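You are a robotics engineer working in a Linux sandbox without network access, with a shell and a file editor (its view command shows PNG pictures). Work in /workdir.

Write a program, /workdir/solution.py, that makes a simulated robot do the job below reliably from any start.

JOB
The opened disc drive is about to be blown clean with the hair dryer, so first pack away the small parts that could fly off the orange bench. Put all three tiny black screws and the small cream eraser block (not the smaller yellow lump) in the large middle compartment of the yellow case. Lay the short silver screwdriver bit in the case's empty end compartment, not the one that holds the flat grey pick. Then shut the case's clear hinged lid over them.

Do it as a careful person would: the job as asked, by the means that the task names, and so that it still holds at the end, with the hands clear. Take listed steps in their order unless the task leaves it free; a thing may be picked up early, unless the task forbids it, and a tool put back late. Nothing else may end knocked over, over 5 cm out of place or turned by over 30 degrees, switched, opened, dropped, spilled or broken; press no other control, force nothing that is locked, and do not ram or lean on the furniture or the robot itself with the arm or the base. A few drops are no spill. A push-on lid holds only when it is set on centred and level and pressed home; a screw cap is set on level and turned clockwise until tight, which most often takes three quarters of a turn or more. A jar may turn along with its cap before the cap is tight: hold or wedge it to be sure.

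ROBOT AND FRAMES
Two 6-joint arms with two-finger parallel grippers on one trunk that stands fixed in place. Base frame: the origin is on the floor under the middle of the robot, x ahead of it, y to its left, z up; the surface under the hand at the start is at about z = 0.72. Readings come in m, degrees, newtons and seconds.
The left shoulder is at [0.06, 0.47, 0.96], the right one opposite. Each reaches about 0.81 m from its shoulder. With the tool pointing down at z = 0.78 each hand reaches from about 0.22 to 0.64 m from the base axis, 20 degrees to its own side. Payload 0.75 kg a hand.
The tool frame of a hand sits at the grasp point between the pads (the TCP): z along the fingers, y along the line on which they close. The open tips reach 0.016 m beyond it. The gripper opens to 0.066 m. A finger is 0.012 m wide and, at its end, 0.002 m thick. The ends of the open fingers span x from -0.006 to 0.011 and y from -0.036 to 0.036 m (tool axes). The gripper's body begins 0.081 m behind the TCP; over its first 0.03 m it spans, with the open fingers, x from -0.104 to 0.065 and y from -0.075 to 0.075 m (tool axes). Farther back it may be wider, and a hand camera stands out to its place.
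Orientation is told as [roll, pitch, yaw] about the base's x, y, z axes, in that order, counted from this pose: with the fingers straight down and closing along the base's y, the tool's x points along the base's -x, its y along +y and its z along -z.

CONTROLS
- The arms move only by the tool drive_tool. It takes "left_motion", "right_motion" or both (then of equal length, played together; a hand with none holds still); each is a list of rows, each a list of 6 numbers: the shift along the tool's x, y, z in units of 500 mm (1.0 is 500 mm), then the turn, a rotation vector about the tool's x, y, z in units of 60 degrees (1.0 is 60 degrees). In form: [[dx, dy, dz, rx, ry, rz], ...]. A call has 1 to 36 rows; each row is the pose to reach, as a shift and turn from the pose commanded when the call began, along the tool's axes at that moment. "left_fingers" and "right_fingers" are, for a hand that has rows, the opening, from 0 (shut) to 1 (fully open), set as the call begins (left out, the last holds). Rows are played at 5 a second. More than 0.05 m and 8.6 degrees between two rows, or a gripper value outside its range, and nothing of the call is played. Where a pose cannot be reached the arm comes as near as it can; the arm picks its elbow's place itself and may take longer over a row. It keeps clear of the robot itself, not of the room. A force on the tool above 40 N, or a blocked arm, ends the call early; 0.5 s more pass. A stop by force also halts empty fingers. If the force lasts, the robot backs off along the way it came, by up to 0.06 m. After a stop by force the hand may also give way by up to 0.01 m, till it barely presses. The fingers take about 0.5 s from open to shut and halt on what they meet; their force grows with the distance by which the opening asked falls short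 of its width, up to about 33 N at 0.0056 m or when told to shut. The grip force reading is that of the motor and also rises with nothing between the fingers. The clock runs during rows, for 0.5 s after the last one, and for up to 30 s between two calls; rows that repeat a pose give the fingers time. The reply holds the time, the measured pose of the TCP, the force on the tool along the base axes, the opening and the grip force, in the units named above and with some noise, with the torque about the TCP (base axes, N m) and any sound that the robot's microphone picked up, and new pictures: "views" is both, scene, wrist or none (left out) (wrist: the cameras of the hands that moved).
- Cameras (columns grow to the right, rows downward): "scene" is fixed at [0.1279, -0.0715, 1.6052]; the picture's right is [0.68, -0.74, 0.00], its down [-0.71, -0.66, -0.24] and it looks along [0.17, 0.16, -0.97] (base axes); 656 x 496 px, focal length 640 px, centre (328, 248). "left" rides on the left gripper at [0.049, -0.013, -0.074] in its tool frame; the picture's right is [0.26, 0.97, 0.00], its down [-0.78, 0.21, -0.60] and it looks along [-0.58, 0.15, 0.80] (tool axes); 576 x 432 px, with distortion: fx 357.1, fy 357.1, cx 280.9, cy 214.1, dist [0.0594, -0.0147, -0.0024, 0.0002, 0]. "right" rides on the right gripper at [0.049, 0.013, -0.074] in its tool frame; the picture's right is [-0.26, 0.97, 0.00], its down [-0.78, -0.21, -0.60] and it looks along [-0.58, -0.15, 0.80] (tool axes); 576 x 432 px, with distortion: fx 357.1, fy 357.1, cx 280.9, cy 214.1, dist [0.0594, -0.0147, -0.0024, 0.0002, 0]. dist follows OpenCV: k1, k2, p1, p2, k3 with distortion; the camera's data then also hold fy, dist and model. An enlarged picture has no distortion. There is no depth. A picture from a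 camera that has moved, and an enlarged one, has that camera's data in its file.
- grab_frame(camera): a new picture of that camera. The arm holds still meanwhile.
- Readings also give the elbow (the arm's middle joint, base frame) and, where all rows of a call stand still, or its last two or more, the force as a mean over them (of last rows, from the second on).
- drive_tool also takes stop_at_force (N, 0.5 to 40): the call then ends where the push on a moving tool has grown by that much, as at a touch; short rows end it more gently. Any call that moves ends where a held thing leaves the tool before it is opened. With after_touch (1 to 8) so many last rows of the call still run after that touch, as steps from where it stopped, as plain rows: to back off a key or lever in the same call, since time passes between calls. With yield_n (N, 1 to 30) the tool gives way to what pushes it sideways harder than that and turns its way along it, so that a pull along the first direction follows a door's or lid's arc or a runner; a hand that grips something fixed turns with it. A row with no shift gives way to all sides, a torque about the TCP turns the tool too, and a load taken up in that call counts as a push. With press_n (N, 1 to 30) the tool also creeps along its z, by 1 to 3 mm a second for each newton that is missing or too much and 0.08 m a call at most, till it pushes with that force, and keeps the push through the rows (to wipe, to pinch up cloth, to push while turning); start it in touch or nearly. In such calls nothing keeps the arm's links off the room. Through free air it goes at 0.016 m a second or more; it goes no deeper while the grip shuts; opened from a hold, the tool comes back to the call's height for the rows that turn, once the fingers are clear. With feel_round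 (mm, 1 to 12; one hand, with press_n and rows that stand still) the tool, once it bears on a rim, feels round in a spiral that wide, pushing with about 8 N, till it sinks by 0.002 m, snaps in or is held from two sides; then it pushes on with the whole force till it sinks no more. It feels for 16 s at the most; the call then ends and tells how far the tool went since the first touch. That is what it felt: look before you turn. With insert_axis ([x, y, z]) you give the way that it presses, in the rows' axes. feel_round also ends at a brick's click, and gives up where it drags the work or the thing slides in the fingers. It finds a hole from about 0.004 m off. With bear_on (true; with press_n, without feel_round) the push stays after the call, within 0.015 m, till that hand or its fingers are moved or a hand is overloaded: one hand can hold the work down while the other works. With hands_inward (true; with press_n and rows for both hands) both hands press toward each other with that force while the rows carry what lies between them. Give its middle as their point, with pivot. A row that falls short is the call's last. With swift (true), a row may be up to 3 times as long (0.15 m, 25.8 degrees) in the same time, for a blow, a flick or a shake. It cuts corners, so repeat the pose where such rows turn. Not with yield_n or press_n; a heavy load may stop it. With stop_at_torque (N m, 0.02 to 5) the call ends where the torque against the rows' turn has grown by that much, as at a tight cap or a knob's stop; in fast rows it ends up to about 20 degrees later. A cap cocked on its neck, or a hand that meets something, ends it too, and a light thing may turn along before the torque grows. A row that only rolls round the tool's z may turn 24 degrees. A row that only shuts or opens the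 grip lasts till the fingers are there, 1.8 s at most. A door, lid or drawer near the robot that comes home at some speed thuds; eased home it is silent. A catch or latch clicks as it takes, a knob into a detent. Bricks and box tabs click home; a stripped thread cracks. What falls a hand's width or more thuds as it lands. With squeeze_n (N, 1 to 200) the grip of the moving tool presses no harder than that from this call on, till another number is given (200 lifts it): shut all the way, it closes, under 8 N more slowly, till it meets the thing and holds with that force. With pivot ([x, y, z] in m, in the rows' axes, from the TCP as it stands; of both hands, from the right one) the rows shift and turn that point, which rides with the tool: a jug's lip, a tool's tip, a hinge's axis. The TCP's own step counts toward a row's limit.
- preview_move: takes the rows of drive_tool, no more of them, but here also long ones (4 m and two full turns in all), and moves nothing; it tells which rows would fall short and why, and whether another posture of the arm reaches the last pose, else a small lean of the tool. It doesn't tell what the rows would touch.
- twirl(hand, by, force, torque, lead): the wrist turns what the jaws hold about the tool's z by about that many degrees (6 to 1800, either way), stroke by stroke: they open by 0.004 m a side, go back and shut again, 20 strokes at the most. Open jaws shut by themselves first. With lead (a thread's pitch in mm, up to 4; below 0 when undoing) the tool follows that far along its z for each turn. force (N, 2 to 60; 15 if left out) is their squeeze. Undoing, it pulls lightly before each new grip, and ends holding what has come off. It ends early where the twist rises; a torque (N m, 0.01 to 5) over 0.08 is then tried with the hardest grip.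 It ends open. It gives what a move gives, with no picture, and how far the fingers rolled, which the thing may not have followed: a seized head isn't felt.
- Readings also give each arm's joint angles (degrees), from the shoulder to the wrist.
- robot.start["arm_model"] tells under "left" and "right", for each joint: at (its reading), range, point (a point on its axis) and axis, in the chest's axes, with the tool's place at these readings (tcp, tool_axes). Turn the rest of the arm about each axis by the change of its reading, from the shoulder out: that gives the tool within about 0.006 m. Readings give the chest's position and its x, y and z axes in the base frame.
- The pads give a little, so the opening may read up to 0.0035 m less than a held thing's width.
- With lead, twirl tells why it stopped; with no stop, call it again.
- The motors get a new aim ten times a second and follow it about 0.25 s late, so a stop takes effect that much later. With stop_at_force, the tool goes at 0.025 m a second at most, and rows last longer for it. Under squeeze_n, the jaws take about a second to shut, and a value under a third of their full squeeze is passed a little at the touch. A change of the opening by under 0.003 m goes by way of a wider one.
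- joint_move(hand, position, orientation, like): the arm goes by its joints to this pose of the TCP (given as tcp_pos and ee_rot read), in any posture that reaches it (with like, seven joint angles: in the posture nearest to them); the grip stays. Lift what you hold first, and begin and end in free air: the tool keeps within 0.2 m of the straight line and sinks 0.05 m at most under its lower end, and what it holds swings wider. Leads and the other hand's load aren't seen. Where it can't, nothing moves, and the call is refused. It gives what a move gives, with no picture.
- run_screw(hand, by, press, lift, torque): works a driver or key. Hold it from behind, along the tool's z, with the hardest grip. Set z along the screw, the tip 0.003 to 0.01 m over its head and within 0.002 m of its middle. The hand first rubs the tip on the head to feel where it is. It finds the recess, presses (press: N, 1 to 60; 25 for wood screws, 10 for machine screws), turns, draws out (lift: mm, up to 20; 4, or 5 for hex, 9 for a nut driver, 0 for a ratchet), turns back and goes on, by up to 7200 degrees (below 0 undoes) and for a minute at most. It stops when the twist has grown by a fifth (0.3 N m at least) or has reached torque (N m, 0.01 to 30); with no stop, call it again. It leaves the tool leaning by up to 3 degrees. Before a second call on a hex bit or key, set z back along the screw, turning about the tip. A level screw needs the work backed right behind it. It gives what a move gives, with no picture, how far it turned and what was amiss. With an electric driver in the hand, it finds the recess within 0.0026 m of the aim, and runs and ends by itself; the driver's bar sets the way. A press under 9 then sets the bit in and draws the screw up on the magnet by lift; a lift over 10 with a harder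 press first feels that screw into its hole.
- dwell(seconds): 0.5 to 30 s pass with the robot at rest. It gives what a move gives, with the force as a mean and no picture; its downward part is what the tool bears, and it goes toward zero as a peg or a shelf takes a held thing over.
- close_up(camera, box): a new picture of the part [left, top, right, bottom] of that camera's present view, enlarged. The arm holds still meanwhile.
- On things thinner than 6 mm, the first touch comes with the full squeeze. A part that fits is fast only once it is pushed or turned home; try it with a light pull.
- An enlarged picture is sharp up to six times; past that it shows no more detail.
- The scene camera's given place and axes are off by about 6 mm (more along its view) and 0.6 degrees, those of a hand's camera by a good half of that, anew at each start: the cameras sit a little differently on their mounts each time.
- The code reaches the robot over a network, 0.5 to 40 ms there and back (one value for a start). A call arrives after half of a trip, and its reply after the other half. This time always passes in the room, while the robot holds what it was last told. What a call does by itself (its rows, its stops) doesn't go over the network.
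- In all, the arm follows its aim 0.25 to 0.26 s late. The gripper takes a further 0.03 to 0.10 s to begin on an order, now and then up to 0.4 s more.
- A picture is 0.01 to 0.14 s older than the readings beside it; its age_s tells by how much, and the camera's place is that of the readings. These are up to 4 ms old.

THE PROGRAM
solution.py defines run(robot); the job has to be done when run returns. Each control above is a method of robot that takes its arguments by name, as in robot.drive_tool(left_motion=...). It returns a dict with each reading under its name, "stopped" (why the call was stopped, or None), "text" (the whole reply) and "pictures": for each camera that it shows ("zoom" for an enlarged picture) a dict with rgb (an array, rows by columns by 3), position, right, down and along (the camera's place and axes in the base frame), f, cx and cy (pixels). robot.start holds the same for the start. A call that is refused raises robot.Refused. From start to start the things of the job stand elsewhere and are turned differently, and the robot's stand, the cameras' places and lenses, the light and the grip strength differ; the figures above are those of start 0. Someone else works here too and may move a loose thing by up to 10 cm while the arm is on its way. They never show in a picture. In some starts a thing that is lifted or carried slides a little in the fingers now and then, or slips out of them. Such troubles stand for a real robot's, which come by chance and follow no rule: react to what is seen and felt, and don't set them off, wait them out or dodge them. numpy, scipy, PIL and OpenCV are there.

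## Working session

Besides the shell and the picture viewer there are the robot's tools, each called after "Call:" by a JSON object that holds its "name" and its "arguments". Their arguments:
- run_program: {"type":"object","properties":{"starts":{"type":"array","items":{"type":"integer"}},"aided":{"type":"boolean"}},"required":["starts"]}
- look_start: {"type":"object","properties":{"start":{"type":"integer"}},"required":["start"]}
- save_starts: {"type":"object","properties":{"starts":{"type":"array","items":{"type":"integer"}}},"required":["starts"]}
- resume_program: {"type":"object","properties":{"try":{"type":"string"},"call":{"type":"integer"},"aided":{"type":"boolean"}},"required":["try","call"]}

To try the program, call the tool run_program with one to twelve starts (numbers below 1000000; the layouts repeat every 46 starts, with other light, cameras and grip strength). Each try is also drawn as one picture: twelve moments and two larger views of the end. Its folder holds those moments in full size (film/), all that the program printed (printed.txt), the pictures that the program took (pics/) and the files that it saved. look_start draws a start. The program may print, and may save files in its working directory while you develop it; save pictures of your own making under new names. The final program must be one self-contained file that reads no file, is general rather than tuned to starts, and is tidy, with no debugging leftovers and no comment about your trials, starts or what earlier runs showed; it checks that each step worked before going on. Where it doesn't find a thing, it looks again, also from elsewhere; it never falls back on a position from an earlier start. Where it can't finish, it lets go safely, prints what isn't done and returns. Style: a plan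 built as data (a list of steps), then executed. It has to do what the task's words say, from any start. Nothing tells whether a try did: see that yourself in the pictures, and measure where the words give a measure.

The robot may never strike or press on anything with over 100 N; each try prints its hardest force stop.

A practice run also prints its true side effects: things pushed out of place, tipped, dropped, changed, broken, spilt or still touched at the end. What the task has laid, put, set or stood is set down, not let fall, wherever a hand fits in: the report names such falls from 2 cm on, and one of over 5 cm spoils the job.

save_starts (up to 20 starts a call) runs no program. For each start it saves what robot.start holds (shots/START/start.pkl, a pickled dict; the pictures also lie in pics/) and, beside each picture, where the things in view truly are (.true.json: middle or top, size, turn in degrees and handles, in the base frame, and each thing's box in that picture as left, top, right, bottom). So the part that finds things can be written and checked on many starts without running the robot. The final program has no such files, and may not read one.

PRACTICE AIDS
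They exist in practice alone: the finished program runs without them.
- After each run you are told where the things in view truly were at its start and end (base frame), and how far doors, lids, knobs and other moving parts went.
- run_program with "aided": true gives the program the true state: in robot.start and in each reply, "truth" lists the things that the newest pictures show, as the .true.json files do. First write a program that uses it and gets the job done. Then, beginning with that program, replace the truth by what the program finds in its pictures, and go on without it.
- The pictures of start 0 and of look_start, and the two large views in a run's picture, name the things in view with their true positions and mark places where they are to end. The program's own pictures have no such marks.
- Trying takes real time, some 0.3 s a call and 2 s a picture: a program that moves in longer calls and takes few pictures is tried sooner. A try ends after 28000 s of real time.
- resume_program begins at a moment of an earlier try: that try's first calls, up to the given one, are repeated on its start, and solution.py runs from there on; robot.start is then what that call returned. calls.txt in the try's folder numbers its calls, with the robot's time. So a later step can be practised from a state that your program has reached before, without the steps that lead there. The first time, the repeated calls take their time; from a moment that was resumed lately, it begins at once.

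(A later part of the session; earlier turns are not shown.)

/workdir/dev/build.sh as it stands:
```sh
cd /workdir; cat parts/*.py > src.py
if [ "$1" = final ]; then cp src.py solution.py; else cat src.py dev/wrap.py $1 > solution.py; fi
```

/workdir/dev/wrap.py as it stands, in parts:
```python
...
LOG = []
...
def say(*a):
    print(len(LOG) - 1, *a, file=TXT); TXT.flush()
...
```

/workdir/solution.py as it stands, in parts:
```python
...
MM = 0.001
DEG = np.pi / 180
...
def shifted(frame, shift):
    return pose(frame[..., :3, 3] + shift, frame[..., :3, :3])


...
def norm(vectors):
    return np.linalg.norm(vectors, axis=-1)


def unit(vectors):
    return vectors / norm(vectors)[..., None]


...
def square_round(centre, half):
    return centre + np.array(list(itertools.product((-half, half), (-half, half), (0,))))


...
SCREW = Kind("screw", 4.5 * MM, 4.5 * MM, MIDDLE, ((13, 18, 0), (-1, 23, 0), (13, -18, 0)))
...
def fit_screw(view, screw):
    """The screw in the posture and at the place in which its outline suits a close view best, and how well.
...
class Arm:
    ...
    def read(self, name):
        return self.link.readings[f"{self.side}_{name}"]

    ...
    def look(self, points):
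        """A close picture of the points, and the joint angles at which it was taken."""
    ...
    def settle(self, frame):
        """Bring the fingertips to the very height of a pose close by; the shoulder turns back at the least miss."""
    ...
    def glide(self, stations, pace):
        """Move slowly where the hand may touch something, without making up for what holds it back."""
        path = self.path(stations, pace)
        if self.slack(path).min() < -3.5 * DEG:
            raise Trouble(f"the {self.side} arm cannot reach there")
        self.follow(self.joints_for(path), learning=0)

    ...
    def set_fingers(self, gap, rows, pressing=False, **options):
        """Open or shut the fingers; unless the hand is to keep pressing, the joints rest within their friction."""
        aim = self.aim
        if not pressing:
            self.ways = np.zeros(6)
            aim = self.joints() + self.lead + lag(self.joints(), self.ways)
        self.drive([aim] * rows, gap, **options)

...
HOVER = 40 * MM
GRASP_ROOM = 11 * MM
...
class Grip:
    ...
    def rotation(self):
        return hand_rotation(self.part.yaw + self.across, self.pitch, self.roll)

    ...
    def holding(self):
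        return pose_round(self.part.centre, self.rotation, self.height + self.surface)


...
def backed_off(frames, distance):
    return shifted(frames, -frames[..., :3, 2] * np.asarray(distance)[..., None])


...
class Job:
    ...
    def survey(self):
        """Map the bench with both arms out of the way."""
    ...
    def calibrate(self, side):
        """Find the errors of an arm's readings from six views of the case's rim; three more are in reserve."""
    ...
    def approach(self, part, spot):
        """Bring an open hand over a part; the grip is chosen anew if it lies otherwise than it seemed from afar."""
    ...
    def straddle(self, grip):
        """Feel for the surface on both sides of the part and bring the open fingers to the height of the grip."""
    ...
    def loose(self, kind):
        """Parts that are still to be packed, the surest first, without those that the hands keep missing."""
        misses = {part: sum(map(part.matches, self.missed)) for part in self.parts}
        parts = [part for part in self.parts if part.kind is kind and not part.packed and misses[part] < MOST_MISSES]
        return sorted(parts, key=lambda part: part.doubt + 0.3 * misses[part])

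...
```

```bash
cd /workdir && cat parts/60_grips.py
```

```text
# ---------------------------------------------------------------- choosing poses and routes

TRAVEL_HEIGHT = 135 * MM
CARRY_HEIGHT = 32 * MM
HOVER = 40 * MM
GRASP_ROOM = 11 * MM
RELEASE_ROOM = 3.5 * MM
# A standing screw is taken by its shank, just over its flat head: met higher up it tips over, and pinched at the
# head's rim it shoots off.
SHANK_HOLD = 2.1 * MM


@dataclass(eq=False)
class Grip:
    """A way to hold a part: the angle from its length to the fingers' width, and the hand's lean.

    The surface is how much higher than expected the fingers have felt the bench.
    """
    arm: Arm
    part: Part
    across: float
    pitch: float
    roll: float
    surface: float = 0.0

    @property
    def width(self):
        crosswise = self.part.kind is ERASER and abs(np.cos(np.ravel(self.across)[0])) < 0.7
        return self.part.kind.length if crosswise else self.part.kind.width

    @property
    def rotation(self):
        return hand_rotation(self.part.yaw + self.across, self.pitch, self.roll)

    @property
    def least_height(self):
        return resting_height(self.rotation, self.width + GRASP_ROOM)

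    @property
    def height(self):
        """How far over the part's underside the fingers take it."""
        return np.maximum(self.least_height + MM, SHANK_HOLD) if self.part.upright else self.least_height

    def touching(self):
        """The pose in which the open fingers stand on the bench on both sides of the part."""
        return pose_round(self.part.centre, self.rotation, self.least_height)

    def holding(self):
        return pose_round(self.part.centre, self.rotation, self.height + self.surface)


def hand_rotation(yaw, pitch, roll):
    return turn(2, yaw) @ turn(0, roll) @ turn(1, pitch) @ DOWN


def leanings(yaws):
    """Yaw, pitch and roll of all hand orientations to try, and how awkward each is."""
    yaw, pitch, roll = (values.ravel() for values in
                        np.meshgrid(yaws, np.arange(-50, 41, 5) * DEG, np.arange(-20, 21, 5) * DEG))
    return yaw, pitch, roll, ((pitch - 3 * DEG) / (22 * DEG)) ** 2 + (roll / (9 * DEG)) ** 2


def backed_off(frames, distance):
    return shifted(frames, -frames[..., :3, 2] * np.asarray(distance)[..., None])


def raised(frames, height, along_tool=False):
    """The poses with the fingertips at least at that height over the bench."""
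    rise = np.maximum(BENCH_Z + height - tip_of(frames)[..., 2], 0)
    return backed_off(frames, rise / -frames[..., 2, 2]) if along_tool else shifted(frames, UP * rise[..., None])


def bite_offset(rotation):
    """Where along the fingers' ends a part is taken: toward their lower corner."""
    return -5 * MM * rotation[..., 2, 0]


def resting_height(rotation, gap):
    """How far that place lies over the lowest corner of the fingers."""
    return ((5.5 * MM - np.abs(bite_offset(rotation))) * np.abs(rotation[..., 2, 0])
            + (gap / 2 + MM) * np.abs(rotation[..., 2, 1]))


def pose_round(centre, rotation, height):
    """Poses with the fingers round a part, at a height over its underside."""
    bite = centre + np.multiply.outer(height - PART_HEIGHT / 2, UP)
    return pose_for_tip(bite - rotation[..., 0] * bite_offset(rotation)[..., None], rotation)


def pose_costs(arm, room, stations, gap, costs, wanted):
    """Costs of pose sequences with tight reach and tight room added; infinite where they fail or come too dear."""
    slack = arm.slack(stations).min(axis=0)
    elbow, spin = arm.joints_for(stations[0])[:, [2, 5]].T
    costs = costs + (45 * DEG / (elbow - 10 * DEG)) ** 2 + (spin / (160 * DEG)) ** 4
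    costs = np.where(slack > 0, costs + 2 * np.maximum(1 - slack / (7 * DEG), 0) ** 2, np.inf)
    total = np.full(len(costs), np.inf)
    for batch in np.array_split(np.argsort(costs), len(costs) // 60 + 1):
        if not costs[batch[0]] < total.min() + 1:
            break
        free = room.clearance(stations[:, batch], gap).min(axis=0)
        tightness = 4 * np.maximum(1 - free / wanted, 0) ** 2 + 20 * (free < 0)
        total[batch] = np.where(free > -wanted / 2, costs[batch] + tightness, np.inf)
    return total


def plan_releases(grip, room, spot):
    """Poses that lay a held part on a spot of the case's floor, best first, and their costs."""
    kind = grip.part.kind
    target = room.case @ pose([spot[0] * MM, spot[1] * MM, FLOOR + PART_HEIGHT / 2], turn(2, spot[2] * DEG))
    turns = np.arange(0, 360, 15 if kind is SCREW else 180) * DEG
    yaw, pitch, roll, costs = leanings(yaw_of(target) + grip.across + turns)
    tilt = np.hypot(pitch - grip.pitch, roll - grip.roll)
    costs = costs + (tilt / ((40 if kind is SCREW else 15) * DEG)) ** 2
    drops = np.arange(2, 14, 1.5)[:, None] * MM
    frames = pose_round(target[:3, 3], hand_rotation(yaw, pitch, roll), grip.height + drops).reshape(-1, 4, 4)
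    costs = np.where(drops > np.sin(tilt) * kind.length / 2 + MM, costs + drops / (3 * MM), np.inf).ravel()
    stations = np.array([frames, raised(frames, CARRY_HEIGHT), raised(frames, TRAVEL_HEIGHT)])
    costs = pose_costs(grip.arm, room, stations, grip.width + RELEASE_ROOM, costs, 2 * MM)
    order = np.argsort(costs)[:np.isfinite(costs).sum()]
    return frames[order], costs[order]


def plan_grip(arms, room, part, spot, tried):
    """The best grip with which one arm can both take the part and lay it on the spot."""
    options = []
    for arm, first in itertools.product(arms, (0, np.pi / 2) if part.kind is ERASER else (0,)):
        *angles, costs = leanings(first + np.arange(0, 360, 15 if part.kind is SCREW else 180) * DEG)
        grips = Grip(arm, part, *angles)
        frames = grips.touching()
        # Leaning toward its camera, the hand sees the part at a flat angle.
        costs = costs + (np.minimum(grips.pitch + 10 * DEG, 0) / (14 * DEG)) ** 2
        if part.kind is SCREW:
            costs = costs + (grips.least_height / MM) ** 2
            if not part.upright:
                costs = 2 * costs + 8 * np.sin(grips.across) ** 2
        for frame in tried:
            costs = costs + 3 * (frames[:, :3, 0] @ frame[:3, 0] > 0.7)
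        stations = np.array([frames, backed_off(frames, 0.4 * HOVER), raised(frames, TRAVEL_HEIGHT, True)])
        costs = pose_costs(arm, room, stations, grips.width + GRASP_ROOM, costs, 5 * MM)
        costs += first / 3 + 4 * norm(part.centre - arm.shoulder)
        for k in np.argsort(costs)[:1 if part.kind is SCREW else 8]:
            if np.isfinite(costs[k]):
                grip = Grip(arm, part, *(angle[k] for angle in angles))
                options += [(costs[k] + cost, grip) for cost in plan_releases(grip, room, spot)[1][:1]]
    if not options:
        raise Trouble(f"no arm can take the {part.kind.name} where it lies")
    return min(options, key=lambda option: option[0])[1]


def behind_lid(case, angle, rotations, distance):
    """Poses of the shut hand at a distance from the back of the lid, with the fingertips near its free edge."""
    lid, contact = lid_frame(case, angle), np.array([0, 62 * MM, 2 * MM + distance])
    points = (hand_points(0) - TIP) @ np.swapaxes(lid[:3, :3].T @ rotations, -1, -2)
    over_lid = (points[..., 1] + contact[1] < LID_BLOCK[1, 1]) & (np.abs(points[..., 0]) < LID_BLOCK[1, 0])
    overlap = np.where(over_lid, -points[..., 2], 0).max(axis=-1)
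    return pose_for_tip(carry(lid, contact) + overlap[:, None] * lid[:3, 2], rotations)


def plan_lid_push(arms, room):
    """The arm that swings the lid shut most easily, and its poses from behind the lid down to the rim."""
    yaw, pitch, roll, costs = leanings(yaw_of(room.case) + np.arange(0, 360, 15) * DEG)
    rotations = hand_rotation(yaw, pitch, roll)
    arcs = np.array([behind_lid(room.case, room.lid_angle, rotations, 16 * MM)]
                    + [behind_lid(room.case, angle, rotations, 0) for angle in np.linspace(room.lid_angle, 0, 12)])
    approach, pressed = np.array([arcs[0], raised(arcs[0], TRAVEL_HEIGHT)]), shifted(arcs[-1:], -UP * 15 * MM)
    costs = np.array([pose_costs(arm, room, approach, 0, np.where(
        arm.slack(np.vstack([arcs, pressed])).min(axis=0) > DEG, costs, np.inf), 6 * MM) for arm in arms])
    if not np.isfinite(costs.min()):
        raise Trouble("no arm can get behind the lid")
    side, best = np.unravel_index(costs.argmin(), costs.shape)
    return arms[side], arcs[:, best]


def choose_route(arm, room, routes, gap):
    """The first of the routes with ample room, or else the roomiest one; None if all are blocked."""
    best_spare, best = -np.inf, None
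    for route in routes:
        if arm.slack(np.array(route)).min() < -3 * DEG:
            continue
        frames = arm.path(route, 8 * MM)
        if arm.slack(frames).min() < -3 * DEG:
            continue
        tips = tip_of(frames)
        from_start = norm(tips - arm.tip())
        free = room.clearance(frames, gap)
        spare = (free - np.minimum(np.minimum(from_start, norm(tips - tips[-1])) / 4, 9 * MM)).min()
        if spare >= 0:
            return route
        if spare > best_spare and (free[from_start > 20 * MM] > -MM).all():
            best_spare, best = spare, route
    return best


def leaned_into_reach(arm, frame):
    """The pose, with the fingers pointing as far outward as the arm needs to get their tips there."""
    tip = tip_of(frame)
    axis = unit(np.cross(tip - arm.shoulder, UP))
    leans = Rotation.from_rotvec(np.arange(0, 31, 3)[:, None] * DEG * axis).as_matrix()
    frames = pose_for_tip(tip, leans @ frame[:3, :3])
    return frames[np.argmax(arm.slack(frames) > 2 * DEG)]


def high_routes(arm, goal):
    """Ways for an empty hand over everything on the bench: straight ones, then ones that follow the joints."""
    firsts, lasts = ([raised(frame, TRAVEL_HEIGHT, along) for along in (False, True)] for frame in (arm.tool(), goal))
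    firsts.append(leaned_into_reach(arm, firsts[0]))
    for straight, first, last in itertools.product((True, False), firsts, lasts):
        between = np.linspace(arm.joints_for(first), arm.joints_for(last), 2 if straight else 4)[1:-1]
        yield [first, *raised(arm.tool_at(between), TRAVEL_HEIGHT), last, goal]


def low_routes(arm, case, goal):
    """Ways close over the bench and round the lid, so that a part that slips cannot fall far.

    Those that come in straight from the case's front go first, as they cross no other compartment.
    """
    detours = [[]]
    for x, front, back in itertools.product((-160, -110, 100), (55, 10), (-120, -180)):
        corners = [(0, back), (x, back), (x, front)]
        detours += [corners[k:] for k in range(3) if corners[k:] not in detours]
    first, last = arm.joints(), arm.joints_for(goal)
    for entry in ([(carry(invert(case), tip_of(goal))[0] / MM, 55)], []):
        lines = [np.array([arm.tip(), *(carry(case, [x * MM, y * MM, CARRY_HEIGHT]) for x, y in detour + entry),
                           tip_of(goal)]) for detour in detours]
        for line in sorted(lines, key=lambda points: norm(np.diff(points, axis=0)).sum()):
            covered = np.cumsum(norm(np.diff(line[:-1], axis=0)))[:, None]
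            turned = arm.tool_at(first + covered / covered[-1:] * (last - first))
            yield [leaned_into_reach(arm, frame) for frame in pose_for_tip(line[1:-1], turned[:, :3, :3])] + [goal]


def viewpoints(arm, target):
    """Poses from which the hand camera sees a point between the open fingers, and the ways toward the camera."""
    yaw, pitch, roll, _ = leanings(np.arange(0, 360, 15) * DEG)
    rotations = hand_rotation(yaw, pitch, roll)
    toward = -rotations @ arm.mount[:3, 2]
    to_tip = rotations @ (TIP - arm.mount[:3, 3])
    distance = (BENCH_Z + TRAVEL_HEIGHT - target[2] - to_tip[:, 2]) / np.maximum(toward[:, 2], 0.1)
    frames = pose_for_tip(target + toward * distance[:, None] + to_tip, rotations)
    usable = ((toward[:, 2] > 0.68) & (arm.slack(frames) > 14 * DEG) & (np.hypot(pitch, roll) < 33 * DEG)
              & (tip_of(frames)[:, 0] > TRUNK_BLOCK[1, 0] + 60 * MM)
              & (np.abs(backed_off(frames, HAND_LENGTH)[:, 1, 3]) < 0.38))
    return frames[usable], toward[usable]


def spread_out(features, first, count):
    """Indices of rows that lie far from each other."""
    chosen = [first]
    while len(chosen) < count:
        chosen.append(int(np.min([norm(features - features[k]) for k in chosen], axis=0).argmax()))
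    return chosen
```

```bash
cd /workdir && cat > dev/g18.py <<'E'

import sys
MODES = dict(plain=(1.35, 200, 5), shut3=(0, 3, 6), shut12=(0, 12, 6))
FORCE = [None]
_leanings = leanings
def leanings(yaws):
    yaw, pitch, roll, costs = _leanings(yaws)
    if FORCE[0] is not None and sys._getframe(1).f_code.co_name == 'plan_grip':
        costs = costs + 100 * (np.abs(pitch - FORCE[0] * DEG) > DEG)
    return yaw, pitch, roll, costs
def trial(robot):
    job = Job(robot); job.survey(); job.calibrate('left'); job.calibrate('right')
    rng = np.random.default_rng(int(abs(job.room.case[0, 3]) * 1e6))
    part = None; used = []
    for n in range(80):
        if len(LOG) > CALLS: break
        try:
            if n % 3 == 0 and n or n and part is None: job.survey()
            if n % 3 == 0 or part is None:
                ps = sorted((p for p in job.loose(SCREW) if p.doubt < .36 and not p.in_case and not any(norm(p.centre - u) < 8 * MM for u in used)), key=lambda p: p.centre[1])
                if not ps: break
                part = ps[n // 3 % len(ps)]
            job.tried = []
            FORCE[0] = None if len(LOG) < CALLS * .55 else int(rng.choice([-45, -35, -25, 25, 35]))
            try: grip = job.approach(part, SCREW.spots[0])
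            except Trouble: job.missed += [part] * (FORCE[0] is None); raise
            arm = grip.arm; part = grip.part
            if not part.upright: used.append(part.centre); part = None; continue
            job.straddle(grip); hy = unit(grip.rotation[:, 1] * [1, 1, 0])
            rd = lambda: (round(arm.read('finger_gap') / MM, 1), round(arm.read('finger_force'), 1))
            for cyc in range(15):
                mode = str(rng.choice(list(MODES))); goal, sq, rows = MODES[mode]
                arm.settle(shifted(grip.holding(), hy * rng.uniform(-.8, .8) * MM))
                k = len(LOG) - 1; seq = []; why = ''
                try:
                    arm.set_fingers(goal * MM, rows, squeeze_n=sq); seq.append(rd())
                except Trouble as t: why = 'left' if 'held' in str(t) else 'force' if 'force' in str(t) else str(t)
                ok = not why and arm.read('finger_force') > 1.2 and arm.read('finger_gap') > .6 * MM; there = ok; moved = None
                arm.set_fingers(grip.width + GRASP_ROOM, 2, True, squeeze_n=200)
                if not ok or cyc % 5 == 4:
                    s2, like = fit_screw(arm.look(square_round(part.centre, 20 * MM))[0], grip.part)
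                    there = like > .6 and s2.upright and norm(s2.centre - grip.part.centre) < 5 * MM
                    moved = (round(float(like), 2), bool(s2.upright), round(float(norm(s2.centre - grip.part.centre)) / MM, 1))
                say('TRY', repr(dict(k=k, cyc=cyc, mode=mode, pitch=round(grip.pitch / DEG), seq=seq, why=why, ok=bool(ok), there=bool(there), moved=moved)))
                if not there: part = None; break
            arm.glide([backed_off(grip.holding(), HOVER)], 10 * MM)
        except Trouble: part = None
CALLS = 1600
E
bash dev/build.sh dev/g18.py && python -c "import ast;ast.parse(open('solution.py').read())" && cat dev/wrap.py && df -h /workdir | tail -1 && du -sh runs
```

```text
# ================= dev wrapper
import pickle, sys, time, traceback, functools
np.set_printoptions(precision=2, suppress=True, linewidth=200)
LOG = []
TXT = open('dev.txt', 'w') if __name__ != 'devsrc' else sys.stdout
def say(*a):
    print(len(LOG) - 1, *a, file=TXT); TXT.flush()
def strip(r):
    r = dict(r); r['pictures'] = {c: {k: v for k, v in p.items() if k != 'rgb'} for c, p in r.get('pictures', {}).items()}; return r
class Recorder:
    def __init__(s, robot):
        s._r = robot; s.start = robot.start; s.Refused = robot.Refused; LOG.append(['start', {}, strip(robot.start), {}])
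    def __getattr__(s, name):
        def f(**kw):
            r = getattr(s._r, name)(**kw); LOG.append([name, kw, strip(r), {}])
            ex = [l for l in r['text'].split('\n') if not l.startswith(('left_', 'right_', 'chest', 'clock', 'left joints', 'right joints', 'truth', 'taken', 'stops so far')) and 'times; it has' not in l]
            if ex or r['stopped']: say('   !!', r['stopped'], ex)
            return r
        return f
def hook(owner, name, after):
    f = owner[name] if isinstance(owner, dict) else getattr(owner, name)
    @functools.wraps(f)
    def g(*a, **k):
        t = time.process_time(); r = f(*a, **k); g.dt = time.process_time() - t
        try: after(r, *a, **k)
        except Exception: say('hook', name, traceback.format_exc())
        return r
    if isinstance(owner, dict): owner[name] = g
    else: setattr(owner, name, g)
G = globals()
def _look(r, arm, pts, *a, **k): LOG[-1][3].update(camera=r[0].camera, tool=arm.tool_at(r[1]), gap=arm.read('finger_gap'), joints=r[1], by=sys._getframe(2).f_code.co_name, side=arm.side, points=pts, case=JOB[0].room.case if JOB and JOB[0].room else None)
hook(Arm, 'look', _look)
hook(Job, 'scene_view', lambda r, j, *a, **k: LOG[-1][3].update(camera=r.camera, by=sys._getframe(2).f_code.co_name))
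JOB = []; FS = []
hook(G, 'fit_screw', lambda r, *a: FS.append(r[1]))
hook(Job, '__init__', lambda r, j, *a: JOB.append(j))
hook(Arm, 'follow', lambda r, arm, path, gap=None, learning=.4: LOG[-1][3].update(side=arm.side, path=np.array(path), aim=arm.aim, q=arm.joints(), ways=arm.ways, tip=arm.tip(), lead=arm.lead.copy(), press=not learning, err=(arm.tip() - tip_of(arm.tool_at(path[-1]))) / MM, by=sys._getframe(2).f_code.co_name + '/' + sys._getframe(3).f_code.co_name))
def _cal(n, arm, case, shots):
    e = arm.errors; say('cal', arm.side, e[:6] / DEG, e[6:9] / MM, e[9:12] / DEG, e[12:] / MM, n, [(len(s.seen[0]), round(float(np.sqrt(np.mean(s.misses(arm, case, e) ** 2))), 2)) for s in shots]); LOG[-1][3].update(errors=e)
hook(G, 'refine_errors', _cal)
def _pp(j, p): return p.kind.name[0] + ('+' if p.packed else '?' if p.in_case else '') + '(%d,%d|%.2f)' % (*((carry(invert(j.room.case), p.centre) if p.in_case else p.centre)[:2] / MM), p.doubt)
def _sur(r, j):
    say('survey', j.room.case[:2, 3] / MM, round(yaw_of(j.room.case) / DEG, 1), 'lid', round(j.room.lid_angle / DEG), *[_pp(j, p) for p in j.parts]); LOG[-1][3].update(case=j.room.case, fix=j.scene_fix)
hook(Job, 'survey', _sur)
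hook(Job, 'look_from_hand', lambda r, j, arm, f, t: say('  handlook', arm.side, t[:2] / MM, *[_pp(j, p) for p in j.parts]))
hook(Job, 'find_again', lambda r, j, arm, p: (say('  seen', p.kind.name, (r.centre - p.centre)[:2] / MM, round(wrap(r.yaw - p.yaw, np.pi) / DEG, 1), 'up' if r.upright else '', round(FS[-1], 2) if p.kind is SCREW else ''), LOG[-1][3].update(kind=p.kind.name, centre=r.centre, yaw=r.yaw)))
hook(Job, 'sight_case', lambda r, j, arm: say('  case off', (invert(j.room.case) @ r)[:3, 3] / MM, round(yaw_of(invert(j.room.case) @ r) / DEG, 1)))
hook(Job, 'check_hold', lambda r, j, g: say('  holds', g.arm.read('finger_gap'), 'z', round((g.arm.tip()[2] - BENCH_Z) / MM)))
hook(Arm, 'feel_down', lambda r, arm, f, *a, **k: say('  touch', (arm.tip() - tip_of(f)) / MM))
def _glide(r, arm, st, pace):
    if pace < 10 * MM: c = invert(JOB[0].room.case); say('  glide', carry(c, tip_of(st[-1])) / MM, 'err', c[:3, :3] @ (arm.tip() - tip_of(st[-1])) / MM)
hook(Arm, 'glide', _glide)
hook(G, 'plan_grip', lambda g, arms, room, p, *a: say('grip', p.kind.name, p.centre[:2] / MM, g.arm.side, np.array([g.across, g.pitch, g.roll]) / DEG, 't', round(plan_grip.dt, 1)))
hook(G, 'plan_lid_push', lambda r, arms, room: say('lid', r[0].side, (invert(room.case) @ r[1][0])[:3, [0, 2]].T.ravel(), 't', round(plan_lid_push.dt, 1)))
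hook(Trouble, '__init__', lambda r, t, msg: say('TROUBLE', msg))
PLAN = [Step(s.what, getattr(Job, s.action.__name__), s.arguments, s.tries) for s in PLAN]
_run = G.get('run')
def run(robot):
    try:
        (G.get('trial') or _run)(Recorder(robot))
    except Exception:
        say(traceback.format_exc()); print(traceback.format_exc()[-400:])
    finally:
        if __name__ != 'devsrc': pickle.dump(LOG, open('log.pkl', 'wb'))
/dev/vda        252G  8.8G   73G  11% /
5.8G	runs
```

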